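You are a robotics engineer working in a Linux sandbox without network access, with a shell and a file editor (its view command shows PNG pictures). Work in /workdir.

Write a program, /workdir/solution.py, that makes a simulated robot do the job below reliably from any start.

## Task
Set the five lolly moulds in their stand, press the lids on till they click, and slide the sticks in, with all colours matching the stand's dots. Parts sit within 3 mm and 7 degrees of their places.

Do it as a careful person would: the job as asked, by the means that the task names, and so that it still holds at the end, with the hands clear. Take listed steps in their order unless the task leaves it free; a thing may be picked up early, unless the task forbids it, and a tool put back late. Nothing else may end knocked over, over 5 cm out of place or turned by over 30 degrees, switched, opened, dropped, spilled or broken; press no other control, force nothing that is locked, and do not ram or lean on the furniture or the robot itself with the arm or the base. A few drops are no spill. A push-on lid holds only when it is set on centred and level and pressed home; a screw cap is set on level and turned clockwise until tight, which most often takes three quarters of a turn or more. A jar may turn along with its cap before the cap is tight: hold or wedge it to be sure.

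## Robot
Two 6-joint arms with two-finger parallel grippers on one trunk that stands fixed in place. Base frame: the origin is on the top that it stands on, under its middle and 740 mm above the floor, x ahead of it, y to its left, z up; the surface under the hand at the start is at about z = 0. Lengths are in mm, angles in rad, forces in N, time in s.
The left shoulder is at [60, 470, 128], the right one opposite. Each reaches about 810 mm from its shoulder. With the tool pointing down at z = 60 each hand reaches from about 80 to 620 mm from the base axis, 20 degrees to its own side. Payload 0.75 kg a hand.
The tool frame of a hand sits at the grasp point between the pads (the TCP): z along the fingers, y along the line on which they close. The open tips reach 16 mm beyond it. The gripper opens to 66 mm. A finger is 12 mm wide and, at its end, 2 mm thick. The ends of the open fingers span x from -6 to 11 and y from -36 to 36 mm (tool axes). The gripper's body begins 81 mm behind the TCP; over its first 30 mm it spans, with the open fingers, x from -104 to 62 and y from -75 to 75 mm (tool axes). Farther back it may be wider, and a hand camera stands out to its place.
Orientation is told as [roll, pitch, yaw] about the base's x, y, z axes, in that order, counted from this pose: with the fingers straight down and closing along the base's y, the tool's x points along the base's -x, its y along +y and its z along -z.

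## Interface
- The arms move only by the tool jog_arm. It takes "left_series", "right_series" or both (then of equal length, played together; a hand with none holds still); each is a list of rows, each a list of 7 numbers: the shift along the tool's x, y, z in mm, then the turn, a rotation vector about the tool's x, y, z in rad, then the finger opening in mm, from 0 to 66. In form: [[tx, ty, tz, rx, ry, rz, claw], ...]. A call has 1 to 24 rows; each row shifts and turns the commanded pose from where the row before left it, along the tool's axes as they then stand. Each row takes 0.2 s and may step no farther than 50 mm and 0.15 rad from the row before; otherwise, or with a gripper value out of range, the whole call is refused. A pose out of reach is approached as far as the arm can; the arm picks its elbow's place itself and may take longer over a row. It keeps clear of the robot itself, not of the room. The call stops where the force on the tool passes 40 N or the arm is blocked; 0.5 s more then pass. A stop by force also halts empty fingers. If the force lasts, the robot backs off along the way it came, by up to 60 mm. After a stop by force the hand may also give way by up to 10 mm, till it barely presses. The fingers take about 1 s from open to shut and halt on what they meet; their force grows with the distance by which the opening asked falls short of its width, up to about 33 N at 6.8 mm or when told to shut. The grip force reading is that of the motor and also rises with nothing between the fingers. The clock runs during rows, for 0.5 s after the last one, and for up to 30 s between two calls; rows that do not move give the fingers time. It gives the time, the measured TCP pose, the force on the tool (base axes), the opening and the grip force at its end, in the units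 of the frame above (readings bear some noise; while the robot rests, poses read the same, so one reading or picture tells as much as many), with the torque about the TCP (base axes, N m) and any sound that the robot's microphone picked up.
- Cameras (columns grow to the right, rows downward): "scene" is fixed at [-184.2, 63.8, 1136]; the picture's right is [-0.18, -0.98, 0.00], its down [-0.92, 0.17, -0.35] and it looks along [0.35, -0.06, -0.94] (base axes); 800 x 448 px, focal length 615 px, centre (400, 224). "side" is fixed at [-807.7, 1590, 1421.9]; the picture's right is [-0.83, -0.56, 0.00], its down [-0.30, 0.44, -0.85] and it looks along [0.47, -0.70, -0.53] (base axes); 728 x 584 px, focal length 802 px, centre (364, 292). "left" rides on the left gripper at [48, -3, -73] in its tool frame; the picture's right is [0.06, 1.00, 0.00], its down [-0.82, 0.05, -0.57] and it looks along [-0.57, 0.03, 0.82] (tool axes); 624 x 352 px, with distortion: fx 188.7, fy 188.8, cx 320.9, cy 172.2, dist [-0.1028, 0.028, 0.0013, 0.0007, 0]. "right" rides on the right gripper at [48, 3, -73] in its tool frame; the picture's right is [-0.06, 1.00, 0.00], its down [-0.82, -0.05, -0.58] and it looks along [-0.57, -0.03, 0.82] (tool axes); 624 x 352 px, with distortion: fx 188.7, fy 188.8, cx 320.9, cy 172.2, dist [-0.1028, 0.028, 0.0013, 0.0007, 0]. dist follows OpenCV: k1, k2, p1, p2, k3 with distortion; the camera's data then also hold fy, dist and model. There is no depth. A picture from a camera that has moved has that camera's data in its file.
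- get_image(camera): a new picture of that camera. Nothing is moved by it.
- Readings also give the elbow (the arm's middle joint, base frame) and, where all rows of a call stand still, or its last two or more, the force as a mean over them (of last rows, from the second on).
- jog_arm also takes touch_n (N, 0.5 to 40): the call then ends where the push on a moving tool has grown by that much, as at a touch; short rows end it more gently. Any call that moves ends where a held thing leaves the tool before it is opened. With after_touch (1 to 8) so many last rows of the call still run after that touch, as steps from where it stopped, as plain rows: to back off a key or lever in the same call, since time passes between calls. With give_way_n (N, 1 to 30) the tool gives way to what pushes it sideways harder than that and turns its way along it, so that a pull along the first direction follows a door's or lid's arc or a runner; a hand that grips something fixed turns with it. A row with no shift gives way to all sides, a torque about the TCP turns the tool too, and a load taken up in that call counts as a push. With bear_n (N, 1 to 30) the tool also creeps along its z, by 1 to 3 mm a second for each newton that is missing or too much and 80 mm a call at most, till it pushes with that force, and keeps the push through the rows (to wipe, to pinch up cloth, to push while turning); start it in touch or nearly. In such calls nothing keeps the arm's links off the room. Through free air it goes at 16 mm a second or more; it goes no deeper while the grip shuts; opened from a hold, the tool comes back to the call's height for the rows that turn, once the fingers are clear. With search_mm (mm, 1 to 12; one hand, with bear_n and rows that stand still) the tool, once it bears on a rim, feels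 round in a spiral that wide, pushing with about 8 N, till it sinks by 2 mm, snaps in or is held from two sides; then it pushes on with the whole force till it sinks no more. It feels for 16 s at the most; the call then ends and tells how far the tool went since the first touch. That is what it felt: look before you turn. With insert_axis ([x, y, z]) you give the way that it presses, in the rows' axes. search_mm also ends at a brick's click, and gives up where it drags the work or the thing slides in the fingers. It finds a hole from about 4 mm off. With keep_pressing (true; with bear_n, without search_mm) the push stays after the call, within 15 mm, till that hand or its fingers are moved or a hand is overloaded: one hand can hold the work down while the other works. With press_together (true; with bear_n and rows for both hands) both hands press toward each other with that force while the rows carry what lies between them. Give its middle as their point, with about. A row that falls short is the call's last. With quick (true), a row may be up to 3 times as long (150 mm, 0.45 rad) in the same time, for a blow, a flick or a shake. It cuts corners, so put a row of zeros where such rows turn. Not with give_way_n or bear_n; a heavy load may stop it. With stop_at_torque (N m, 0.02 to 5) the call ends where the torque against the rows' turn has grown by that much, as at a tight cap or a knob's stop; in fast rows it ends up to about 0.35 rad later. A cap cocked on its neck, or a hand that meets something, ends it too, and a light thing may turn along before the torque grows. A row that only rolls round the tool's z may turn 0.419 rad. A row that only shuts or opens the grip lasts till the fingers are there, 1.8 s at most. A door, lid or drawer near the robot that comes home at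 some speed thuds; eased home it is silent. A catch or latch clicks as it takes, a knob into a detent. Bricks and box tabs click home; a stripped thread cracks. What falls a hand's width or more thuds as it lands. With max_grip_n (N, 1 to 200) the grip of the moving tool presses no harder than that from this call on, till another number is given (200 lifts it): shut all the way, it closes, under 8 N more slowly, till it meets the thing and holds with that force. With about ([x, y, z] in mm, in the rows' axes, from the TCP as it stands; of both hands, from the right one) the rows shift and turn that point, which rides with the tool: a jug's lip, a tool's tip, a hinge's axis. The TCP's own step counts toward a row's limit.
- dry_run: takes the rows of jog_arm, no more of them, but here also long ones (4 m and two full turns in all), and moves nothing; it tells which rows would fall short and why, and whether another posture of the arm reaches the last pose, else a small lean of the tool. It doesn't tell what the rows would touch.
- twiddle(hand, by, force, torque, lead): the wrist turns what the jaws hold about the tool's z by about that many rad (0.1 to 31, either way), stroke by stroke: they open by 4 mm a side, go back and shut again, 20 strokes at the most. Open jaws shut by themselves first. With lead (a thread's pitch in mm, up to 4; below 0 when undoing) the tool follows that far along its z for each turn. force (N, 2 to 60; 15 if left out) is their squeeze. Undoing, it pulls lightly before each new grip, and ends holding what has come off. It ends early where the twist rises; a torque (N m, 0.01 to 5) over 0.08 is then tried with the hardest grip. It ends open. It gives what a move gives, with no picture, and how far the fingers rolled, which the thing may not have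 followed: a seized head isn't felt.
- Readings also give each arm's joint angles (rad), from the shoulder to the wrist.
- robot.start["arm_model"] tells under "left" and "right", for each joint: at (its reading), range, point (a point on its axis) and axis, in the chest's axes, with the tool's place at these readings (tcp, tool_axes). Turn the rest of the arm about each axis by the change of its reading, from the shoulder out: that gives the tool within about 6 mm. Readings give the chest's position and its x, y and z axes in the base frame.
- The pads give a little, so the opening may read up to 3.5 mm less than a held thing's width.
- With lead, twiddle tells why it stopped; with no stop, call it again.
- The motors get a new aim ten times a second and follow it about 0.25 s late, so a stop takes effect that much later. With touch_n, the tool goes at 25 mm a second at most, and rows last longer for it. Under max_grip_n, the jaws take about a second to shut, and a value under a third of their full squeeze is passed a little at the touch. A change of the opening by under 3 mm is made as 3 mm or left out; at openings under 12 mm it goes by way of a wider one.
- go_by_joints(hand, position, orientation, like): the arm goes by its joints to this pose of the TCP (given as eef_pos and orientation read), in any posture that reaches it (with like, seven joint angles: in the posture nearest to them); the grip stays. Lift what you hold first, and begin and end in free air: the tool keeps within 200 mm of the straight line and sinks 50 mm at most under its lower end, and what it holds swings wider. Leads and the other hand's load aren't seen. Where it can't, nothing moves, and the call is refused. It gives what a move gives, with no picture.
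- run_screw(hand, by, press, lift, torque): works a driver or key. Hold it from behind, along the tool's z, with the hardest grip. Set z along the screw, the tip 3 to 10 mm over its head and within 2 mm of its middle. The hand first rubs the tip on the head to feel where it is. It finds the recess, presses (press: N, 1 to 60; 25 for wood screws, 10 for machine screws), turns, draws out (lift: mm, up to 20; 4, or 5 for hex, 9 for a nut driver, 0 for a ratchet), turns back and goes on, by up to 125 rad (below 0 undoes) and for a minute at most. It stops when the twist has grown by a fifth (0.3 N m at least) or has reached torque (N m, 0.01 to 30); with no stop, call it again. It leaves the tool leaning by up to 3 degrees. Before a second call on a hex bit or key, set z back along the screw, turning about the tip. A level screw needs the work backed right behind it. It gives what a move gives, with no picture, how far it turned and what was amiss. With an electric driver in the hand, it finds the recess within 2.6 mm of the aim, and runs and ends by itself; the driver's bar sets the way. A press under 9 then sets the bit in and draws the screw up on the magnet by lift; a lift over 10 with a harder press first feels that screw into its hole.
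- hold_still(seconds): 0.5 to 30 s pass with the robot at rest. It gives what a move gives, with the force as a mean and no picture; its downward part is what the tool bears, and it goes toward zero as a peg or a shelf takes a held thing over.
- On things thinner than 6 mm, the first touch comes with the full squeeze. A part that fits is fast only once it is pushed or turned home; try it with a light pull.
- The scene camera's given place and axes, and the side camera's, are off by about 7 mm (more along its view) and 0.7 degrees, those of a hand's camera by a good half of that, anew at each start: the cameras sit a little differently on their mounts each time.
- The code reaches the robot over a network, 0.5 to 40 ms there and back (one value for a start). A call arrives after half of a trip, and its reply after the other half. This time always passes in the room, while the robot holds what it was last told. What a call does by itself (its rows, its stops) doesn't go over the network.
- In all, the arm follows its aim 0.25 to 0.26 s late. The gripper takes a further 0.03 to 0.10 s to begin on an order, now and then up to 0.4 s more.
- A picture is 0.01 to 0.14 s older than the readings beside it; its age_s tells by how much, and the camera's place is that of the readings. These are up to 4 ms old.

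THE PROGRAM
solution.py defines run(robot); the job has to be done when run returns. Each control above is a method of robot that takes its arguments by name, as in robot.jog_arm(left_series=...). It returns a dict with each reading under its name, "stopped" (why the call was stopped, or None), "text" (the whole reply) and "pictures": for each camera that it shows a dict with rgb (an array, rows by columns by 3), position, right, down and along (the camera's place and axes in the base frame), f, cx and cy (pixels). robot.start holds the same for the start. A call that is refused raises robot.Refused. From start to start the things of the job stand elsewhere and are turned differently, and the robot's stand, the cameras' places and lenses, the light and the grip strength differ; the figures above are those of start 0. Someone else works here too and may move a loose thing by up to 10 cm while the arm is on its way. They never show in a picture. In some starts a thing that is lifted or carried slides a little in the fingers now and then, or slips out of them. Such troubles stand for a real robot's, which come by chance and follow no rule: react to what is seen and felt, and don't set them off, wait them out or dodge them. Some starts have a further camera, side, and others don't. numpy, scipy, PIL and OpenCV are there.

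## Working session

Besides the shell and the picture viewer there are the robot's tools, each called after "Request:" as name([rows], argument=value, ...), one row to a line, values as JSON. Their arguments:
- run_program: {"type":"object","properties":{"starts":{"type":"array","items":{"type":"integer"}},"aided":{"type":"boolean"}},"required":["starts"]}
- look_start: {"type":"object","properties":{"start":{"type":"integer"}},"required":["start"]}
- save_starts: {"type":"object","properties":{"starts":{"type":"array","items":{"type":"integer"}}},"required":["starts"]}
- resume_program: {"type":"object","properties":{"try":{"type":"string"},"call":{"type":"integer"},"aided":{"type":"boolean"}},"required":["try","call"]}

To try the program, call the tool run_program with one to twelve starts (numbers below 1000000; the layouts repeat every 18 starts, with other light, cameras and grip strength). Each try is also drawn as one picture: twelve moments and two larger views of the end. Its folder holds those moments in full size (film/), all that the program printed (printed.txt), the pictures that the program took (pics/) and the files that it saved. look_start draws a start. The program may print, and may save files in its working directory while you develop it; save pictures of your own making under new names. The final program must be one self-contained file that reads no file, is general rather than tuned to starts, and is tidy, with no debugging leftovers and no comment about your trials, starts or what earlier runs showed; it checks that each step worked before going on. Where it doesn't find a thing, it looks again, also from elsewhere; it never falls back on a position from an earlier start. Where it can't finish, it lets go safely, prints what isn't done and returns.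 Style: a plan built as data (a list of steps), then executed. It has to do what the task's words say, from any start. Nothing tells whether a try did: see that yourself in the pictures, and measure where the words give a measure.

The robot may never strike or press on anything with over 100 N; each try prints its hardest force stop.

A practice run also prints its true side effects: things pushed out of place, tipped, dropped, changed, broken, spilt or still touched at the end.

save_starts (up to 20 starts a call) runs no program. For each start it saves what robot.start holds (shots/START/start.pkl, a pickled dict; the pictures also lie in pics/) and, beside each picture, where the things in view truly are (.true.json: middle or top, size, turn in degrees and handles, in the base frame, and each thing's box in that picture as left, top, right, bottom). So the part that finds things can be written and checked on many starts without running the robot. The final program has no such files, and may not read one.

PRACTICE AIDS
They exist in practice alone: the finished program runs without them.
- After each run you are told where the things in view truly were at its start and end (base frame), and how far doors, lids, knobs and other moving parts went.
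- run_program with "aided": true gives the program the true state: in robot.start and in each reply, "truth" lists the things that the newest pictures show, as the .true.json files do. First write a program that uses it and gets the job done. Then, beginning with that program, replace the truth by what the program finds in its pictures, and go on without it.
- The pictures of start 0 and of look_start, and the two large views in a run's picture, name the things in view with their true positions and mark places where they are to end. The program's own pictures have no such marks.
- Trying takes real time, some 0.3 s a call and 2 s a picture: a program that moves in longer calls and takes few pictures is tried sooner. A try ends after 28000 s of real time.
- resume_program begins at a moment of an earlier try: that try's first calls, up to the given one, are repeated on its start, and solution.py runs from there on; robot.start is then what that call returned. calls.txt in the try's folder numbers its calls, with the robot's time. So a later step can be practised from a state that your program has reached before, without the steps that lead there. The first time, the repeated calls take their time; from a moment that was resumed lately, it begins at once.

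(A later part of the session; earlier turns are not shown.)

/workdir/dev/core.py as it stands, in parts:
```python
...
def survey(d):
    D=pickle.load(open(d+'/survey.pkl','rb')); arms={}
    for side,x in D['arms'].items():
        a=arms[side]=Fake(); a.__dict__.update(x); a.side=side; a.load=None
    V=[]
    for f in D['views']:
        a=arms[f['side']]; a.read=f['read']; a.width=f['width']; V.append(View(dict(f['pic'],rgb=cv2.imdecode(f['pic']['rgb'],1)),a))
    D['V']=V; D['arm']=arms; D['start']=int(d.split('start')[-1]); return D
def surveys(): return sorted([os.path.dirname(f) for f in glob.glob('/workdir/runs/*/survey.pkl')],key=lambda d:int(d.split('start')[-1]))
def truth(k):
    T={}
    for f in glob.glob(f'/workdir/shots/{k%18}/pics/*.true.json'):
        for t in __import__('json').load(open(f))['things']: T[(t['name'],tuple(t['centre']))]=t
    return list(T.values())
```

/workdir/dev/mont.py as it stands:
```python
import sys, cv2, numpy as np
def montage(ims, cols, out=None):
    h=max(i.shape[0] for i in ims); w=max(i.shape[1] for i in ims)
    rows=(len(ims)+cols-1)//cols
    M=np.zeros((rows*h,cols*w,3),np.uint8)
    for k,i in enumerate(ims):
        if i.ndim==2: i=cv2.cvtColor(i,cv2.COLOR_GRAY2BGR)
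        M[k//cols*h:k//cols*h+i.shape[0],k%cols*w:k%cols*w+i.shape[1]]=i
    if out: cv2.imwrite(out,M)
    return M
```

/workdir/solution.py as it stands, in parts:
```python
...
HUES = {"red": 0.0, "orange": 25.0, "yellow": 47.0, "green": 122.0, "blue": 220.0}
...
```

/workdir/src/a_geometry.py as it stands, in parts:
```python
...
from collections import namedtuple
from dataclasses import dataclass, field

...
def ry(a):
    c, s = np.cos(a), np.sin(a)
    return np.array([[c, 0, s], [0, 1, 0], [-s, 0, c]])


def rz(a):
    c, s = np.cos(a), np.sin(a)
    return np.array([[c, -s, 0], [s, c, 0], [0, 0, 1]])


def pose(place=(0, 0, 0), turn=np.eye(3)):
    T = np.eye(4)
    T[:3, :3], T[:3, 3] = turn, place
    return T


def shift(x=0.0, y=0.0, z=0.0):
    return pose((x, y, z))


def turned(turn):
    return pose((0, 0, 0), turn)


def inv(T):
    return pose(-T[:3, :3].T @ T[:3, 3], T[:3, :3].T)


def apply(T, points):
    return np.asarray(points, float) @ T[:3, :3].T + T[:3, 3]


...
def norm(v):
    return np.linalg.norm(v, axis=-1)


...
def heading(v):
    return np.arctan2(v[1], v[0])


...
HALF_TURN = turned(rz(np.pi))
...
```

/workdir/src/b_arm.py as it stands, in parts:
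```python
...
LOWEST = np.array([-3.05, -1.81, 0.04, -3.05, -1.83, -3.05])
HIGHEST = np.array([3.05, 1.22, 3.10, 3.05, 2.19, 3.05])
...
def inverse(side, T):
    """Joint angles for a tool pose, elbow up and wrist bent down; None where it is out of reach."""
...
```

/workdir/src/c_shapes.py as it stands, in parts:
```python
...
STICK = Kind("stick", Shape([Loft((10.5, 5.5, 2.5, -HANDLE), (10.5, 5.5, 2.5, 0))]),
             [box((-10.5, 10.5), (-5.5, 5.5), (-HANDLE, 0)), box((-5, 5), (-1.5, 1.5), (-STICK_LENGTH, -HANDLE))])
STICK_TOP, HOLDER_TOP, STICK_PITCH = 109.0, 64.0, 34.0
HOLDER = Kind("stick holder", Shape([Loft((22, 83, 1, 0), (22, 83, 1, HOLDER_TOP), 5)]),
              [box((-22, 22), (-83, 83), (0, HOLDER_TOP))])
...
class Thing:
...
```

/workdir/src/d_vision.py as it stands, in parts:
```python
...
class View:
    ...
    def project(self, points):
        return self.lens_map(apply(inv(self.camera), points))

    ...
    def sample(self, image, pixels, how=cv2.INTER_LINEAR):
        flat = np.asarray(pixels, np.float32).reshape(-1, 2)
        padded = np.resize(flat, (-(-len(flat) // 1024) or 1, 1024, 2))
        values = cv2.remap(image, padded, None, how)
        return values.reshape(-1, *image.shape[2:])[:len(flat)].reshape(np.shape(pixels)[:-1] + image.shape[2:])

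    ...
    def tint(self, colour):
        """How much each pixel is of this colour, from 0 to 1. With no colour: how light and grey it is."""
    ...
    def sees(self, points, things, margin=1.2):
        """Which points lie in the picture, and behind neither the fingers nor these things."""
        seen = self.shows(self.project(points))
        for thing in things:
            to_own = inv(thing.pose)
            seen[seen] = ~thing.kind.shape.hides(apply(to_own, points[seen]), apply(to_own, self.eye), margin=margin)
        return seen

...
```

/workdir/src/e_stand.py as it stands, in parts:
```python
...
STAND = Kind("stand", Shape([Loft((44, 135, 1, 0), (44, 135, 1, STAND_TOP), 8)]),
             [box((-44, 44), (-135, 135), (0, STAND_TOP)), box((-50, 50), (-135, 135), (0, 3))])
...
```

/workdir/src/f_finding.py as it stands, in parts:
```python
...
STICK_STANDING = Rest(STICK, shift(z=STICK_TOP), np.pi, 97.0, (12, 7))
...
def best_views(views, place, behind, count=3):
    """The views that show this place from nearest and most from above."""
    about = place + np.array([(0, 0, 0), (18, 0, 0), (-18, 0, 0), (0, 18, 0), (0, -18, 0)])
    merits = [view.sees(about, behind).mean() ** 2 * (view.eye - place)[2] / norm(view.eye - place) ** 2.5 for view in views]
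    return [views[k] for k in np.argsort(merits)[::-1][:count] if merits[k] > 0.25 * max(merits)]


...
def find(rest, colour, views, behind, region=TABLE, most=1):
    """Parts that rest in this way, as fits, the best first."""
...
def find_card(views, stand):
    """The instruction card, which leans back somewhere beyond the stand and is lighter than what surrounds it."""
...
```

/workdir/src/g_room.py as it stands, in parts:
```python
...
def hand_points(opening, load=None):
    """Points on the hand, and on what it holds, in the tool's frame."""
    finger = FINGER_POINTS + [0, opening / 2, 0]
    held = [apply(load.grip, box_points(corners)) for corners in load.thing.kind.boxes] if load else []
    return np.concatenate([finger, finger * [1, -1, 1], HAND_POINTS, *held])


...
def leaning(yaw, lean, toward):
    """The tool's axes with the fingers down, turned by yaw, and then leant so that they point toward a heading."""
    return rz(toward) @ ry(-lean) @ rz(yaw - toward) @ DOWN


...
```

```bash
cd /workdir && cat > dev/t10.py <<'E'
exec(open('/workdir/dev/core.py').read())
import itertools
GR=pose((3,0,-4),np.diag([1.,-1,-1]))   # mould in right tool
def GL(a,s=50):  # mould in left tool: mouth toward +x
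    return shift(3,0,8)@turned(ry(a))@pose((s,0,0),np.array([[0,0,1],[1,0,0],[0,1,0.]]))
res=[]
def marg(side,T):
    q=inverse(side,T)
    if q is None: return -1,None
    return min((q-LOWEST).min(),(HIGHEST-q).min(),q[2]-.5,q[4]-.3,1.5-abs(q[3])),q
for x,y,z,tw,lean,yaw in itertools.product((240,280,320),(-20,30,80),(150,190),np.radians(np.arange(30,121,15)),np.radians((35,45,55,65)),np.radians(np.arange(-180,180,15))):
    TR=pose((x,y,z),leaning(yaw,lean,tw)); mr,qr=marg('right',TR)
    if mr<.2: continue
    M=TR@GR
    for k,MM in enumerate((M,M@HALF_TURN)):
        ms=[marg('left',MM@inv(GL(a))) for a in (-.2,0,.3)]
        m=min(min(a for a,_ in ms),mr)
        if m>.1:
            low=min(apply(TR,hand_points(66))[:,2].min(),apply(MM@inv(GL(0)),hand_points(66))[:,2].min())
            res.append((m,x,y,z,*np.degrees([tw,lean,yaw]).round(),k,low,qr,ms[1][1]))
res.sort(key=lambda r:-r[0])
for r in [r for r in res if r[3]==150][:10]+res[:5]: print('%.2f'%r[0],*r[1:8],'%.0f'%r[8],r[9].round(2),r[10].round(2))
E
python3 dev/t10.py
```

```text
0.60 240 80 150 30.0 45.0 120.0 1 100 [ 1.45  0.48  1.34 -0.77  0.94 -0.29] [0.73 0.42 1.55 0.74 1.5  1.07]
0.57 240 30 150 30.0 45.0 120.0 1 100 [ 1.44  0.32  1.6  -0.83  0.87 -0.22] [0.8  0.53 1.36 0.76 1.51 1.18]
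0.52 320 80 150 30.0 45.0 -45.0 0 93 [ 1.29  0.54  1.24 -0.7   0.87  2.41] [0.58 0.45 1.52 0.83 1.37 0.96]
0.52 320 80 150 30.0 45.0 135.0 1 94 [ 1.29  0.54  1.24 -0.7   0.87 -0.74] [0.59 0.46 1.49 0.83 1.38 0.97]
0.51 280 30 150 30.0 45.0 120.0 1 100 [ 1.35  0.34  1.57 -0.8   0.81 -0.31] [0.75 0.63 1.18 0.74 1.6  1.19]
0.51 280 80 150 30.0 45.0 120.0 1 100 [ 1.37  0.5   1.3  -0.74  0.9  -0.38] [0.67 0.52 1.38 0.72 1.59 1.08]
0.50 240 -20 150 30.0 45.0 120.0 1 100 [ 1.42  0.17  1.82 -0.87  0.81 -0.16] [0.87 0.67 1.12 0.77 1.54 1.29]
0.49 280 80 150 30.0 45.0 135.0 1 94 [ 1.37  0.5   1.3  -0.74  0.9  -0.64] [0.64 0.36 1.66 0.86 1.3  0.95]
0.49 280 80 150 30.0 45.0 -45.0 0 93 [ 1.37  0.5   1.3  -0.74  0.9   2.5 ] [0.63 0.35 1.68 0.86 1.3  0.94]
0.48 240 80 150 30.0 35.0 120.0 1 69 [ 1.41  0.53  1.19 -0.53  1.07 -0.51] [0.69 0.48 1.56 0.88 1.56 0.99]
0.60 240 80 150 30.0 45.0 120.0 1 100 [ 1.45  0.48  1.34 -0.77  0.94 -0.29] [0.73 0.42 1.55 0.74 1.5  1.07]
0.57 240 30 150 30.0 45.0 120.0 1 100 [ 1.44  0.32  1.6  -0.83  0.87 -0.22] [0.8  0.53 1.36 0.76 1.51 1.18]
0.54 240 30 190 30.0 45.0 120.0 1 140 [ 1.44  0.28  1.52 -0.76  0.95 -0.33] [0.8  0.49 1.29 0.76 1.59 1.25]
0.54 280 80 190 30.0 55.0 135.0 1 144 [ 1.41  0.44  1.36 -0.96  0.88 -0.48] [0.68 0.26 1.57 0.68 1.32 1.11]
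0.53 240 80 190 30.0 45.0 120.0 1 140 [ 1.45  0.45  1.25 -0.72  1.03 -0.39] [0.73 0.37 1.48 0.74 1.59 1.15]
```

```bash
cd /workdir && cat >> src/f_finding.py <<'E'


def find_sticks(views, behind):
    """The holder and the sticks in it, from the row that the plainest sticks make."""
    seats = np.array([(0, k * STICK_PITCH, 0) for k in range(-2, 3)])
    tops = [result.pose[:3, 3] * [1, 1, 0] for colour in HUES for result in find(STICK_STANDING, colour, views, behind)]
    best = (0.0, None, None)
    for a, b in combinations(tops, 2):
        steps = round(norm(b - a) / STICK_PITCH)
        for first in range(len(seats) - steps) if steps and abs(norm(b - a) - steps * STICK_PITCH) < 4 else ():
            R = rz(heading(b - a) - np.pi / 2)
            T = pose((a + b - R @ (seats[first] + seats[first + steps])) / 2, R)
            handles = apply(T, seats + [0, 0, STICK_TOP - 8])
            showing = best_views(views, handles[2], behind, 4)
            tints = np.array([sum(view.sample(view.tint(colour), view.project(handles)) * view.sees(handles, behind)
                                  for view in showing) for colour in HUES]) / max(len(showing), 1)
            colours, places = linear_sum_assignment(-tints)
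            best = max(best, (tints[colours, places].mean(), T, places), key=lambda entry: entry[0])
    score, T, places = best
    if score < 0.45:
        return None, []
    misses = [(seat, top) for seat in seats for top in apply(inv(T), tops) if norm(top - seat) < 8]
    slope, offset = np.polyfit([seat[1] for seat, _ in misses], [top[0] for _, top in misses], 1)
    T = T @ pose((offset, np.mean([top[1] - seat[1] for seat, top in misses]), 0), rz(-slope))
    return Thing(HOLDER, T), [Thing(STICK, T @ pose(seats[k]) @ STICK_STANDING.pose, colour) for colour, k in zip(HUES, places)]
E
sed -i 's/^from dataclasses import dataclass, field/from dataclasses import dataclass\nfrom itertools import combinations, product/' src/a_geometry.py
cat > dev/t9.py <<'E'
exec(open('/workdir/dev/core.py').read())
for d in surveys():
    D=survey(d); V=D['V'][D['ncal']:]; stand=Thing(STAND,D['stand']); TR=truth(D['start']); t=time.time()
    card=find_card(V,stand); behind=[stand,card]; R=[v for v in V if v.side=='right']
    h,S=find_sticks(R,behind); ts=[t for t in TR if t['name']=='lolly stick']
    print(D['start'],(h.pose[:2,3]-np.mean([t['centre'][:2] for t in ts],0)).round(1),((np.degrees(heading(h.pose[:3,1]))-ts[0]['yaw']+90)%180-90).round(1),[s.colour[0] for s in sorted(S,key=lambda s:-s.pose[1,3])],'%.1f'%(time.time()-t))
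E
python3 dev/t9.py
```

```text
0 [-10.   -6.7] -1.2 ['o', 'b', 'g', 'r', 'y'] 3.2
1 [-4.3 -0.1] 0.4 ['o', 'b', 'g', 'r', 'y'] 3.2
2 [ 1.1 -2.6] -0.7 ['o', 'b', 'g', 'r', 'y'] 3.1
3 [2.8 3.5] 1.5 ['o', 'b', 'g', 'r', 'y'] 3.0
4 [-1.   0.4] -0.5 ['o', 'b', 'g', 'r', 'y'] 2.3
5 [ 4.6 -1.7] -1.7 ['o', 'b', 'g', 'r', 'y'] 2.5
6 [-3.  -8.4] -0.7 ['o', 'b', 'g', 'r', 'y'] 2.5
7 [-5.2 -0. ] -0.5 ['o', 'b', 'g', 'r', 'y'] 3.0
8 [2. 5.] 0.6 ['o', 'b', 'g', 'r', 'y'] 3.1
9 [-1.7  3.4] 0.3 ['o', 'b', 'g', 'r', 'y'] 2.6
```

```bash
cd /workdir && ls . src dev runs && wc -l src/*.py && cat src/a_geometry.py src/b_arm.py
```

```text
.:
dev
pics
runs
shots
solution.py
src
start0
v

dev:
__pycache__
ba0.pkl
ba0.py
ba1.py
ba2.py
build.py
cal0.py
card.py
carve.py
core.py
d5.pkl
dims.py
dims1.py
harness.py
lay.py
mont.py
r1.py
rb.py
show.py
sight.pkl
t1.py
t10.py
t2.py
t3.py
t4.py
t5.py
t6.py
t7.py
t8.py
t9.py
tail_survey.py
vis0.py

runs:
002_start2
003_start2
004_start2
005_start2
006_start2
007_start0
007_start1
007_start3
007_start4
007_start5
007_start6
007_start7
007_start8
007_start9

src:
a_geometry.py
b_arm.py
c_shapes.py
d_vision.py
e_stand.py
f_finding.py
g_room.py
h_job.py
  101 src/a_geometry.py
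  201 src/b_arm.py
  157 src/c_shapes.py
  181 src/d_vision.py
  104 src/e_stand.py
  110 src/f_finding.py
   99 src/g_room.py
   91 src/h_job.py
 1044 total
"""Lolly set: seat five moulds in their stand, press the lids on, slide the sticks in.

Each arm first learns its joint offsets and its camera's mount from the stand's dots. The left hand
lifts each lying mould and passes it to the right hand, which does all the fitting. Parts are located
by fitting their outlines to the hand cameras' pictures: on the table, in the fingers and in place.
Lengths are in mm and angles in rad; a pose is a 4 x 4 matrix.
"""
from collections import namedtuple
from dataclasses import dataclass
from itertools import combinations, product

import cv2
import numpy as np
from scipy.optimize import least_squares, linear_sum_assignment
from scipy.spatial.transform import Rotation


class Trouble(Exception):
    """A step did not work out."""


# ---------------------------------------------------------------- poses

def rx(a):
    c, s = np.cos(a), np.sin(a)
    return np.array([[1, 0, 0], [0, c, -s], [0, s, c]])


def ry(a):
    c, s = np.cos(a), np.sin(a)
    return np.array([[c, 0, s], [0, 1, 0], [-s, 0, c]])


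def rz(a):
    c, s = np.cos(a), np.sin(a)
    return np.array([[c, -s, 0], [s, c, 0], [0, 0, 1]])


def pose(place=(0, 0, 0), turn=np.eye(3)):
    T = np.eye(4)
    T[:3, :3], T[:3, 3] = turn, place
    return T


def shift(x=0.0, y=0.0, z=0.0):
    return pose((x, y, z))


def turned(turn):
    return pose((0, 0, 0), turn)


def inv(T):
    return pose(-T[:3, :3].T @ T[:3, 3], T[:3, :3].T)


def apply(T, points):
    return np.asarray(points, float) @ T[:3, :3].T + T[:3, 3]


def to_vector(T):
    return np.r_[T[:3, 3], Rotation.from_matrix(T[:3, :3]).as_rotvec()]


def from_vector(v):
    return pose(v[:3], Rotation.from_rotvec(v[3:6]).as_matrix())


def norm(v):
    return np.linalg.norm(v, axis=-1)


def unit(v):
    return v / np.maximum(norm(v), 1e-9)[..., None]


def apart(A, B):
    """Distance and angle between two poses."""
    v = to_vector(inv(A) @ B)
    return norm(v[:3]), norm(v[3:])


def blend(A, B, share):
    return A @ from_vector(to_vector(inv(A) @ B) * share)


def heading(v):
    return np.arctan2(v[1], v[0])


DOWN = np.diag([-1.0, 1.0, -1.0])
HALF_TURN = turned(rz(np.pi))


def hand_down(x, y, z, yaw=0.0, pitch=0.0, roll=0.0):
    return pose((x, y, z), rz(yaw) @ ry(pitch) @ rx(roll) @ DOWN)


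def nearer_twin(T, like):
    """Of a part's two poses that look the same, the one nearer to `like`."""
    return T if T[:3, 0] @ like[:3, 0] >= 0 else T @ HALF_TURN


# ---------------------------------------------------------------- the arms

MIRROR = {"right": 1, "left": -1}
SHOULDER = np.array([60.0, -470.0, 128.0])
UPPER_ARM, FOREARM, HAND = np.array([60.0, 0.0, 300.0]), 300.0, 199.7
LOWEST = np.array([-3.05, -1.81, 0.04, -3.05, -1.83, -3.05])
HIGHEST = np.array([3.05, 1.22, 3.10, 3.05, 2.19, 3.05])
FRICTION = np.array([0.006, 0.011, 0.0095, 0.004, 0.003, 0.006])   # by how much a moving joint trails its aim
SAG = np.array([0.0, 0.016, 0.009, 0.0, -0.001, 0.0])              # by how much it hangs below its aim
OPEN = 66.0


def shoulder(side):
    return SHOULDER * [1, MIRROR[side], 1]


def forward(side, q):
    s = MIRROR[side]
    R = rz(s * q[0]) @ ry(q[1])
    place = shoulder(side) + R @ UPPER_ARM
    R = R @ ry(q[2])
    place = place + FOREARM * R[:, 2]
    R = R @ rz(s * q[3]) @ ry(q[4]) @ rz(s * q[5])
    return pose(place + HAND * R[:, 2], R)


def inverse(side, T):
    """Joint angles for a tool pose, elbow up and wrist bent down; None where it is out of reach."""
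    s = MIRROR[side]
    wrist = T[:3, 3] - HAND * T[:3, 2] - shoulder(side)
    out, upper, crook = np.hypot(*wrist[:2]), norm(UPPER_ARM), np.arctan2(UPPER_ARM[0], UPPER_ARM[2])
    cosine = (wrist @ wrist - upper ** 2 - FOREARM ** 2) / (2 * upper * FOREARM)
    if abs(cosine) > 1:
        return None
    bend = np.arccos(cosine)
    lift = np.arctan2(out, wrist[2]) - np.arctan2(FOREARM * np.sin(bend), upper + FOREARM * cosine) - crook
    W = (rz(heading(wrist)) @ ry(lift + bend + crook)).T @ T[:3, :3]
    return np.array([s * heading(wrist), lift, bend + crook, s * np.arctan2(W[1, 2], W[0, 2]),
                     np.arccos(np.clip(W[2, 2], -1, 1)), s * np.arctan2(W[2, 1], -W[2, 0])])


def jacobian(side, q, point=(0, 0, 0)):
    """How a point of the tool moves and turns (base axes) with each joint."""
    T = forward(side, q)
    columns = []
    for step in np.eye(6) * 1e-5:
        N = forward(side, q + step)
        spin = N[:3, :3] @ T[:3, :3].T
        columns.append(np.r_[apply(N, point) - apply(T, point), spin[2, 1], spin[0, 2], spin[1, 0]] / 1e-5)
    return np.array(columns).T


def read_tool(reply, side):
    roll, pitch, yaw = reply[side + "_orientation"]
    return hand_down(*reply[side + "_eef_pos"], yaw, pitch, roll)


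def read_camera(picture):
    axes = np.c_[picture["right"], picture["down"], picture["along"]]
    return pose(picture["position"], Rotation.from_matrix(axes).as_matrix())


class Arm:
    """One arm. It is told true poses, and makes up for its joints' offsets, sag and friction."""

    def __init__(self, robot, side):
        self.robot, self.side = robot, side
        self.offsets = np.zeros(6)                  # true joint angles less the read ones
        self.given_mount = inv(read_tool(robot.start, side)) @ read_camera(robot.start["pictures"][side])
        self.mount = self.given_mount               # the camera's true pose on the tool
        self.read_bias = np.zeros(6)                # joint angles by the pictures' data less those by the readings
        self.trim, self.way = -SAG, np.zeros(6)     # mean aim less reading; which way each joint last went
        self.opening, self.heard, self.load = OPEN, [], None
        self.white = np.ones(3)
        self.note(robot.start)
        self.aim = self.read + self.trim

    @property
    def joints(self):
        return self.read + self.offsets

    @property
    def tool(self):
        return forward(self.side, self.joints)

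    def note(self, reply):
        read = inverse(self.side, read_tool(reply, self.side))
        if read is None or reply[self.side + "_joint angles"][3] < 0.45:
            read = np.delete(reply[self.side + "_joint angles"], 2)
        self.read = read + self.read_bias
        self.width, self.grip_force = reply[self.side + "_width"], reply[self.side + "_grip_force"]
        self.heard += [line for line in reply["text"].splitlines() if line.startswith("sound")]
        self.reply = reply

    def solve(self, T, margin=0.05):
        """True joint angles for a tool pose, or None if they are not well within the arm's range."""
        q = inverse(self.side, T)
        if q is None or q[2] < 0.4 or q[4] < 0.25:
            return None
        read = q - self.offsets
        return q if np.all(read > LOWEST + margin) and np.all(read < HIGHEST - margin) else None

    def reset_aim(self):
        """Aim at where the arm is, by a call that takes its aim whole instead of as a step."""
        self.aim, self.way = np.clip(self.read + self.trim, LOWEST, HIGHEST), np.zeros(6)
        self.aim[2] = max(self.aim[2], 0.35)
        T = forward(self.side, self.aim)
        self.note(self.robot.go_by_joints(
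            hand=self.side, position=T[:3, 3].tolist(), like=np.insert(self.aim, 2, 0.0).tolist(),
            orientation=Rotation.from_matrix(T[:3, :3] @ DOWN).as_euler("xyz").tolist()))

    def send(self, aims, rest=0, **options):
        """Go through these aims, in rows that the robot accepts. Tells why it was stopped, if it was."""
        rows, last = [], self.aim
        for aim in aims:
            distance, angle = apart(forward(self.side, last), forward(self.side, aim))
            parts = int(max(distance / 44, angle / 0.13)) + 1
            poses = [forward(self.side, last + (aim - last) * k / parts) for k in range(parts + 1)]
            rows += [to_vector(inv(A) @ B).tolist() + [self.opening] for A, B in zip(poses, poses[1:])]
            last = aim
        rows += [[0.0] * 6 + [self.opening]] * rest
        self.aim = last
        for first in range(0, len(rows), 24):
            self.note(self.robot.jog_arm(**{self.side + "_series": rows[first:first + 24]}, **options))
            if self.reply["stopped"]:
                return self.reply["stopped"]
        return None

    def aims_along(self, path):
        aims, last = [], self.joints
        for q in path:
            self.way = np.where(np.abs(q - last) > 0.0012, np.sign(q - last), self.way)
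            last = np.where(np.abs(q - last) > 0.0012, q, last)
            aims.append(q - self.offsets + self.trim + FRICTION * self.way)
        return aims

    def follow(self, path, rest=0, free=True):
        """Go through these true joint angles. In free air, what is left between aim and reading is learnt."""
        before = self.read
        stopped = self.send(self.aims_along(path), rest)
        if stopped:
            self.reset_aim()
            raise Trouble(f"the {self.side} arm was stopped: {stopped}")
        if free:
            lead = self.aim - self.read
            moved = np.abs(self.read - before) > 0.002
            self.trim = np.where(moved, 0.3 * self.trim + 0.7 * (lead - FRICTION * self.way), self.trim)
            self.trim = np.clip(self.trim, lead - FRICTION, lead + FRICTION)

    def line_to(self, T, pace=30.0):
        distance, angle = apart(self.tool, T)
        count = int(max(distance / pace, angle * 350 / pace)) + 1
        path = [inverse(self.side, blend(self.tool, T, k / count)) for k in range(1, count + 1)]
        if any(q is None for q in path) or np.abs(np.diff([self.joints] + path, axis=0)).max() > 1:
            raise Trouble(f"the {self.side} arm cannot go straight there")
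        return path

    def move(self, T, pace=30.0, rest=0, free=True):
        self.follow(self.line_to(T, pace), rest, free)

    def settle(self, T, within=1.0, point=(0, 0, 0), tries=6):
        """Bring a point of the tool to its place. The light wrist joints take up what the heavy ones stick short of."""
        for _ in range(tries):
            miss = np.r_[apply(T, point) - apply(self.tool, point),
                         Rotation.from_matrix(T[:3, :3] @ self.tool[:3, :3].T).as_rotvec()]
            if norm(miss[:3] * [1, 1, 0.4]) < within and norm(miss[3:]) < 0.008 + 0.008 * within:
                return
            J = jacobian(self.side, self.joints, point)
            step = np.linalg.lstsq(J, miss, rcond=None)[0]
            loose = np.abs(step) > [0.003, 0.004, 0.004, 0, 0, 0]
            weights = np.array([1, 1, 0.3, 40, 40, 40])
            step = np.zeros(6)
            step[loose] = np.linalg.lstsq(J[:, loose] * weights[:, None], miss * weights, rcond=None)[0]
            self.nudge(step)

    def nudge(self, step):
        """Move the joints by small steps, each from the edge of its friction."""
        go = np.abs(step) > 0.0008
        self.way = np.where(go, np.sign(step), self.way)
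        before = self.read
        stopped = self.send([np.where(go, self.read + step + self.trim + FRICTION * self.way, self.aim)])
        if stopped:
            self.reset_aim()
            raise Trouble(f"the {self.side} arm was stopped: {stopped}")
        lead = self.aim - self.read
        self.trim = np.where(np.abs(self.read - before) > 0.001, 0.3 * self.trim + 0.7 * (lead - FRICTION * self.way), self.trim)
        self.trim = np.clip(self.trim, lead - FRICTION, lead + FRICTION)

    def grip(self, opening, **options):
        self.opening = float(opening)
        self.send([], rest=1, **options)

    def look(self):
        picture = self.robot.get_image(camera=self.side)["pictures"][self.side]
        read = inverse(self.side, read_camera(picture) @ inv(self.given_mount))
        if read is not None and np.abs(read - self.read).max() < 0.02:
            self.read_bias = self.read_bias + 0.6 * (read - self.read)
            self.read = read
        return View(picture, self)
```

```bash
cd /workdir && cat src/c_shapes.py src/d_vision.py
```

```text
# ---------------------------------------------------------------- shapes
# A part's x runs along its width, its y along its thickness and its z up, as it stands in the stand.

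Ring = namedtuple("Ring", "half_x half_y radius z")
Edges = namedtuple("Edges", "points tangents outward outer")


def ring_points(ring, counts):
    """Points round a rounded rectangle, counter-clockwise, with their outward normals."""
    n_x, n_y, n_corner = counts
    core = np.array([ring.half_x, ring.half_y]) - ring.radius
    bend = (np.arange(n_corner) + 0.5) / n_corner * np.pi / 2
    along_x, along_y = (np.arange(n_x) + 0.5) / n_x, (np.arange(n_y) + 0.5) / n_y
    angle = np.r_[np.zeros(n_y), bend, np.full(n_x, np.pi / 2), bend + np.pi / 2]
    x = np.r_[np.ones(n_y + n_corner), 1 - 2 * along_x, -np.ones(n_corner)]
    y = np.r_[2 * along_y - 1, np.ones(n_x + 2 * n_corner)]
    normals = np.c_[np.cos(angle), np.sin(angle), 0 * angle]
    half = np.c_[x * core[0], y * core[1], 0 * x] + ring.radius * normals
    return np.r_[half, -half] + [0, 0, ring.z], np.r_[normals, -normals]


def ring_counts(ring, step):
    return (int(round(2 * (ring.half_x - ring.radius) / step)), int(round(2 * (ring.half_y - ring.radius) / step)),
            max(2, int(round(1.6 * ring.radius / step))))


def round_about(normals):
    return np.c_[-normals[:, 1], normals[:, 0], 0 * normals[:, 0]]


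class Loft:
    """The convex solid between two rings."""

    def __init__(self, low, high, step=2.0):
        self.low, self.high, self.step = Ring(*low), Ring(*high), step
        counts = ring_counts(self.high, step)
        self.bottom, self.normals = ring_points(self.low, counts)
        self.top, _ = ring_points(self.high, counts)
        self.tangents = round_about(self.normals)
        self.sides = unit(np.cross(self.tangents, self.top - self.bottom))
        self.bounds = np.array([f(np.r_[self.bottom, self.top], axis=0) for f in (np.min, np.max)])

    def depth(self, points):
        """How deep points lie inside; below 0 outside."""
        low, high = np.array(self.low), np.array(self.high)
        share = np.clip((points[..., 2:] - low[3]) / (high[3] - low[3]), 0, 1)
        ring = low[:3] + share * (high - low)[:3]
        over = np.abs(points[..., :2]) - ring[..., :2] + ring[..., 2:]
        across = ring[..., 2] - norm(np.maximum(over, 0)) - np.minimum(over.max(-1), 0)
        return np.minimum(across, np.minimum(points[..., 2] - low[3], high[3] - points[..., 2]))

    def edges(self, eye):
        facing = np.einsum("ij,ij->i", unit(eye - self.top), self.sides)
        found = []
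        for points, up in ((self.bottom, -1), (self.top, 1)):
            cap = up * (eye[2] - points[0, 2]) > 0
            seen = (facing > 0) | cap
            outward = self.sides + [0, 0, up]
            found.append(Edges(points[seen], self.tangents[seen], outward[seen], ((facing > 0) != cap)[seen]))
        count = max(2, int((self.high.z - self.low.z) / self.step))
        share = ((np.arange(count) + 0.5) / count)[:, None]
        for i in np.nonzero((facing > 0) != (np.roll(facing, -1) > 0))[0]:
            j = (i + 1) % len(facing)
            mix = facing[i] / (facing[i] - facing[j])
            a, b, side = (v[i] + mix * (v[j] - v[i]) for v in (self.bottom, self.top, self.sides))
            found.append(Edges(a + share * (b - a), np.tile(unit(b - a), (count, 1)), np.tile(side, (count, 1)),
                               np.ones(count, bool)))
        return found


class Mark:
    """A ring on a face that looks up: a dot, or the brim of a hollow. `within` is a brim that it is seen through."""

    def __init__(self, ring, at=(0, 0), step=2.0, within=None):
        self.ring, self.within = Ring(*ring), within and Loft(within[:3] + (within[3] - 1,), within[:3] + (within[3] + 1,))
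        points, self.normals = ring_points(self.ring, ring_counts(self.ring, step))
        self.points = points + [*at, 0]

    def edges(self, eye):
        seen = np.full(len(self.points), eye[2] > self.ring.z + 1)
        if self.within and seen.any():
            share = (self.within.low.z + 1 - self.ring.z) / (eye[2] - self.ring.z)
            seen = self.within.depth(self.points + share * (eye - self.points)) > 0.5
        return [Edges(self.points[seen], round_about(self.normals[seen]), self.normals[seen], np.zeros(seen.sum(), bool))]


class Shape:
    def __init__(self, solids, marks=()):
        self.solids, self.marks = list(solids), list(marks)

    def hides(self, points, eye, skip=None, margin=-0.2):
        """Which points lie behind this shape as seen from the eye."""
        hidden, sight = np.zeros(len(points), bool), eye - points + 1e-9
        for solid in self.solids:
            if solid is not skip:
                ends = (solid.bounds[:, None] + np.array([-margin, margin])[:, None, None] - points) / sight
                first, last = np.maximum(ends.min(0).max(1), 0), np.minimum(ends.max(0).min(1), 1)
                near = first < last
                if near.any():
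                    share = first[near, None] + np.linspace(0.04, 0.96, 9) * (last - first)[near, None]
                    hidden[near] |= solid.depth(points[near, None] + share[..., None] * sight[near, None]).max(1) > -margin
        return hidden

    def edges(self, eye):
        found = []
        for piece in self.solids + self.marks:
            mine = Edges(*map(np.concatenate, zip(*piece.edges(eye))))
            seen = ~self.hides(mine.points, eye, skip=piece) if piece in self.solids else slice(None)
            found.append([column[seen] for column in mine])
        return Edges(*map(np.concatenate, zip(*found)))


def box(xs, ys, zs):
    return np.array([xs, ys, zs], float).T


def box_points(corners, step=10.0):
    """Points on a box's faces."""
    lines = [np.linspace(a, b, int(np.ceil((b - a) / step)) + 1) for a, b in corners.T]
    grid = np.stack(np.meshgrid(*lines, indexing="ij"), -1).reshape(-1, 3)
    return grid[((grid == corners[0]) | (grid == corners[1])).any(1)]


Kind = namedtuple("Kind", "name shape boxes")

MOULD_LENGTH, COLLAR = 85.0, 15.0      # a mould's origin is the middle of its mouth
MOULD = Kind("mould", Shape([Loft((23, 14, 5, -COLLAR), (23, 14, 5, 0)),
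                             Loft((17, 8.8, 4, -MOULD_LENGTH), (21, 11.5, 4, -COLLAR))]),
             [box((-23, 23), (-14, 14), (-COLLAR, 0)), box((-20, 20), (-11, 11), (-MOULD_LENGTH, -COLLAR))])

LID_HEIGHT, LID_FLOOR = 17.0, 10.0     # a lid's origin is the middle of its underside
LID = Kind("lid", Shape([Loft((26, 17, 5, 0), (26, 17, 5, LID_HEIGHT))], [Mark((24.2, 15.2, 3.2, LID_HEIGHT))]),
           [box((-26, 26), (-17, 17), (0, LID_HEIGHT))])

STICK_LENGTH, HANDLE = 103.0, 41.0     # a stick's origin is the middle of its top
STICK = Kind("stick", Shape([Loft((10.5, 5.5, 2.5, -HANDLE), (10.5, 5.5, 2.5, 0))]),
             [box((-10.5, 10.5), (-5.5, 5.5), (-HANDLE, 0)), box((-5, 5), (-1.5, 1.5), (-STICK_LENGTH, -HANDLE))])


STICK_TOP, HOLDER_TOP, STICK_PITCH = 109.0, 64.0, 34.0
HOLDER = Kind("stick holder", Shape([Loft((22, 83, 1, 0), (22, 83, 1, HOLDER_TOP), 5)]),
              [box((-22, 22), (-83, 83), (0, HOLDER_TOP))])

CARD = Kind("card", Shape([Loft((148.5, 210, 1, -1.5), (148.5, 210, 1, 0), 16)]),     # its z points out of its face
            [box((-149, 149), (-211, 211), (-60, 0)), box((-80, 70), (-211, 211), (-130, -60))])


@dataclass(eq=False)
class Thing:
    kind: Kind
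    pose: np.ndarray
    colour: str = None

    def __str__(self):
        return f"{self.colour or ''} {self.kind.name}".strip()


# ---------------------------------------------------------------- pictures

HUES = {"red": 0.0, "orange": 25.0, "yellow": 47.0, "green": 122.0, "blue": 220.0}
HUE_LIMITS = (-40.0, 11.0, 36.0, 75.0, 170.0, 260.0)
FINGER_OUTLINE = np.array([(-1, 0, 16), (9.5, 0, 16), (17.6, 18, -25), (23, 30, -33), (25, 140, -33), (-70, 140, -60),
                           (-70, 4, -60), (-21, 4.5, -48), (-14, 3, -25), (-1, 0, 16)])   # as the camera sees it, y from the pad


def name_hue(hue):
    index = np.searchsorted(HUE_LIMITS, (hue + 60) % 360 - 60) - 1
    return list(HUES)[index] if 0 <= index < len(HUES) else None


def white_balance(pictures):
    """Gains that make the commonest near-grey tone of these pictures grey."""
    pixels = np.concatenate([p[:130:4, ::4].reshape(-1, 3) for p in pictures]).astype(float)
    pixels = np.log(pixels[(pixels.min(1) > 45) & (pixels.max(1) < 250)])
    tints, cast = pixels - pixels.mean(1, keepdims=True), np.zeros(3)
    for reach in (0.25, 0.15, 0.08, 0.05):
        near = norm(tints - cast) < reach
        cast = np.median(tints[near], axis=0) if near.any() else cast
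    return np.exp(-cast)


class View:
    """A hand camera's picture, with where the camera truly was."""

    def __init__(self, picture, arm):
        self.raw, self.read, self.side, self.width = picture["rgb"], arm.read, arm.side, arm.width
        self.focal = np.array([picture["f"], picture.get("fy", picture["f"])])
        self.centre = np.array([picture["cx"], picture["cy"]]) - 0.5
        self.lens = np.array(picture.get("dist", np.zeros(5)), float)
        self.size = np.array(self.raw.shape[1::-1])
        self.update(arm)

    def update(self, arm):
        """Take over the arm's newest calibration."""
        self.tool = forward(self.side, self.read + arm.offsets)
        self.camera = self.tool @ arm.mount
        self.eye = self.camera[:3, 3]
        self.rgb = cv2.GaussianBlur(self.raw.astype(np.float32) * arm.white.astype(np.float32), (0, 0), 0.6)
        self.hue, _, self.value = cv2.split(cv2.cvtColor(self.rgb, cv2.COLOR_RGB2HSV))
        self.strength = (self.value - self.rgb.min(2)) / (self.value + 15)
        self.tints, self.clear = {}, np.ones(self.raw.shape[:2], np.uint8)
        outline = np.linspace(FINGER_OUTLINE[:-1], FINGER_OUTLINE[1:], 8, axis=1).reshape(-1, 3) + [0, self.width / 2, 0]
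        for s in (1, -1):
            pixels = self.lens_map(apply(inv(arm.mount), outline * [1, s, 1]))
            cv2.fillPoly(self.clear, [np.round(pixels).astype(np.int32)], 0)
        self.clear[-22:] = 0
        self.clear = cv2.erode(self.clear, np.ones((5, 5), np.uint8), borderValue=0)

    def lens_map(self, points):
        xy = points[..., :2] / np.maximum(points[..., 2:], 1e-3)
        xy = xy * np.minimum(1, 2.8 / np.maximum(norm(xy), 1e-9))[..., None]
        x, y = xy[..., 0], xy[..., 1]
        k1, k2, p1, p2, k3 = self.lens
        r2 = x * x + y * y
        gain = 1 + r2 * (k1 + r2 * (k2 + r2 * k3))
        bent = np.stack([x * gain + 2 * p1 * x * y + p2 * (r2 + 2 * x * x), y * gain + p1 * (r2 + 2 * y * y) + 2 * p2 * x * y], -1)
        return bent * self.focal + self.centre

    def project(self, points):
        return self.lens_map(apply(inv(self.camera), points))

    def rays(self, pixels):
        K = np.array([[self.focal[0], 0, self.centre[0]], [0, self.focal[1], self.centre[1]], [0, 0, 1]])
        xy = cv2.undistortPointsIter(np.asarray(pixels, float).reshape(-1, 1, 2), K, self.lens, None, None, (3, 40, 1e-7))
        return unit(np.c_[xy[:, 0], np.ones(len(xy))]) @ self.camera[:3, :3].T

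    def at_height(self, pixels, z):
        rays = self.rays(pixels)
        return self.eye + rays * ((z - self.eye[2]) / np.minimum(rays[:, 2], -0.05))[:, None]

    def sample(self, image, pixels, how=cv2.INTER_LINEAR):
        flat = np.asarray(pixels, np.float32).reshape(-1, 2)
        padded = np.resize(flat, (-(-len(flat) // 1024) or 1, 1024, 2))
        values = cv2.remap(image, padded, None, how)
        return values.reshape(-1, *image.shape[2:])[:len(flat)].reshape(np.shape(pixels)[:-1] + image.shape[2:])

    def shows(self, pixels):
        return self.sample(self.clear, pixels, cv2.INTER_NEAREST) > 0

    def tint(self, colour):
        """How much each pixel is of this colour, from 0 to 1. With no colour: how light and grey it is."""
        if colour not in self.tints:
            if colour is None:
                share = 3.5 * np.log(self.rgb.min(2) + 25)
            else:
                index, hue = list(HUES).index(colour), (self.hue + 60) % 360 - 60
                inside = np.minimum(hue - HUE_LIMITS[index], HUE_LIMITS[index + 1] - hue)
                share = np.clip(0.7 + inside / 8, 0, 1) * np.clip((self.strength - 0.12) / 0.6, 0, 1)
            self.tints[colour] = share.astype(np.float32)
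        return self.tints[colour]

    def sees(self, points, things, margin=1.2):
        """Which points lie in the picture, and behind neither the fingers nor these things."""
        seen = self.shows(self.project(points))
        for thing in things:
            to_own = inv(thing.pose)
            seen[seen] = ~thing.kind.shape.hides(apply(to_own, points[seen]), apply(to_own, self.eye), margin=margin)
        return seen

    def normals(self, edges, T):
        """The edges' outward normals in the picture, and how many pixels of edge each stands for, up to one."""
        points = apply(T, edges.points)
        along, out = (self.project(points + 0.1 * v @ T[:3, :3].T) - self.project(points) for v in (edges.tangents, edges.outward))
        normals = unit(along[:, ::-1] * [1, -1])
        return normals * np.where(np.sum(normals * out, 1) < 0, -1, 1)[:, None], np.minimum(norm(along) * 20, 1)

    def outline(self, shape, T, behind=()):
        """The shape's edges that show, with their pixels, normals and weights."""
        edges = shape.edges(apply(inv(T), self.eye))
        seen = self.sees(apply(T, edges.points), behind)
        edges = Edges(*(column[seen] for column in edges))
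        return edges, self.project(apply(T, edges.points)), *self.normals(edges, T)

    def find_edges(self, pixels, normals, reach, outer, tint):
        """How far along each normal the likeliest edge lies, and how plain it is."""
        steps = np.arange(-np.ceil(reach) - 2, np.ceil(reach) + 2.1, 0.5)
        lines = pixels[:, None] + steps[None, :, None] * normals[:, None]
        profile = self.sample(self.rgb, lines, cv2.INTER_CUBIC)
        change = profile[:, 2:] - profile[:, :-2]
        grey = change.mean(2, keepdims=True)
        slope = norm(grey + 1.8 * (change - grey))
        contrast = slope / (profile[:, 1:-1].mean(2) + 40)
        before, here, after = slope[:, 2:-4], slope[:, 3:-3], slope[:, 4:-2]
        plain = np.clip((contrast[:, 3:-3] - 0.015) / 0.07, 0, 1) * ((here >= before) & (here > after))
        plain *= self.shows(lines[:, 4:-4])
        if tint is not None:
            share = self.sample(tint, lines)
            drop = np.clip(2.5 * (share[:, :-8] - share[:, 8:]), 0.15, 1)
            plain *= np.where(outer[:, None], drop, np.clip(2 * (share[:, :-8] + share[:, 8:]), 0.15, 1))
        score = plain * (1 + np.minimum(contrast[:, 3:-3], 0.5)) * np.exp(-(steps[4:-4] / reach) ** 2)
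        best = (np.arange(len(pixels)), score.argmax(1))
        curve = np.minimum(before[best] - 2 * here[best] + after[best], -1e-6)
        return steps[4:-4][best[1]] + np.clip(0.25 * (before[best] - after[best]) / curve, -0.3, 0.3), plain[best]


Fit = namedtuple("Fit", "pose match count spread")


def fit(shape, guess, views, leeway, reaches=(4, 2.5, 1.5, 1), colour=None, behind=(), frame=None, start=None):
    """Fit a shape's edges to pictures.

    `leeway` is how far the pose may be from `guess`, along and about the axes of `frame` (its own if not given).
    Edges are sought ever nearer to the last fit, by `reaches` in mm. The result tells the share of the edges that were found, their number, and the pose's covariance.
    """
    frame = guess if frame is None else frame
    leeway = np.maximum(leeway, 1e-5)
    tints = [colour and view.tint(colour) for view in views]
    change = np.zeros(6) if start is None else to_vector(inv(frame) @ start @ inv(guess) @ frame)
    placed = lambda c: frame @ from_vector(c) @ inv(frame) @ guess
    match, count, normal = 0.0, 0, np.eye(6)
    for reach in reaches:
        T, slopes, gaps, plains, weights, spans = placed(change), [], [], [], [], []
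        for view, tint in zip(views, tints):
            edges, pixels, normals, weight = view.outline(shape, T, behind)
            if len(pixels):
                span = np.clip(reach * view.focal[0] / norm(apply(T, edges.points.mean(0)) - view.eye), 1.6, 16)
                gap, plain = view.find_edges(pixels, normals, span, edges.outer, tint)
                moved = [view.project(apply(placed(change + step), edges.points)) for step in np.diag(leeway) * 0.01]
                slopes.append(np.stack([np.sum((m - pixels) * normals, 1) for m in moved], 1) * 100)
                gaps.append(gap), plains.append(plain), weights.append(weight), spans.append(0 * gap + span)
        if not slopes:
            return Fit(T, 0.0, 0, np.diag(leeway ** 2))
        slopes, gaps, plains, weights, spans = map(np.concatenate, (slopes, gaps, plains, weights, spans))
        step = np.zeros(6)
        for scale in np.outer([1, 0.7, 0.5, 0.4, 0.35, 0.35], spans):
            trust = weights * plains / (1 + ((gaps - slopes @ step) / scale) ** 2) ** 2
            normal = slopes.T @ (slopes * trust[:, None]) + np.eye(6)
            step = np.linalg.solve(normal, slopes.T @ (trust * gaps) - change / leeway)
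        change = change + step * leeway
        count = weights.sum()
        match = np.sum(weights * np.minimum(2 * plains, 1) * (np.abs(gaps - slopes @ step) < 1.0)) / count
    return Fit(placed(change), match, count, np.linalg.inv(normal) * np.outer(leeway, leeway))


def leeway(across, up=0.0, turn=0.0, lean=0.0):
    return np.array([across, across, up, lean, lean, turn])
```

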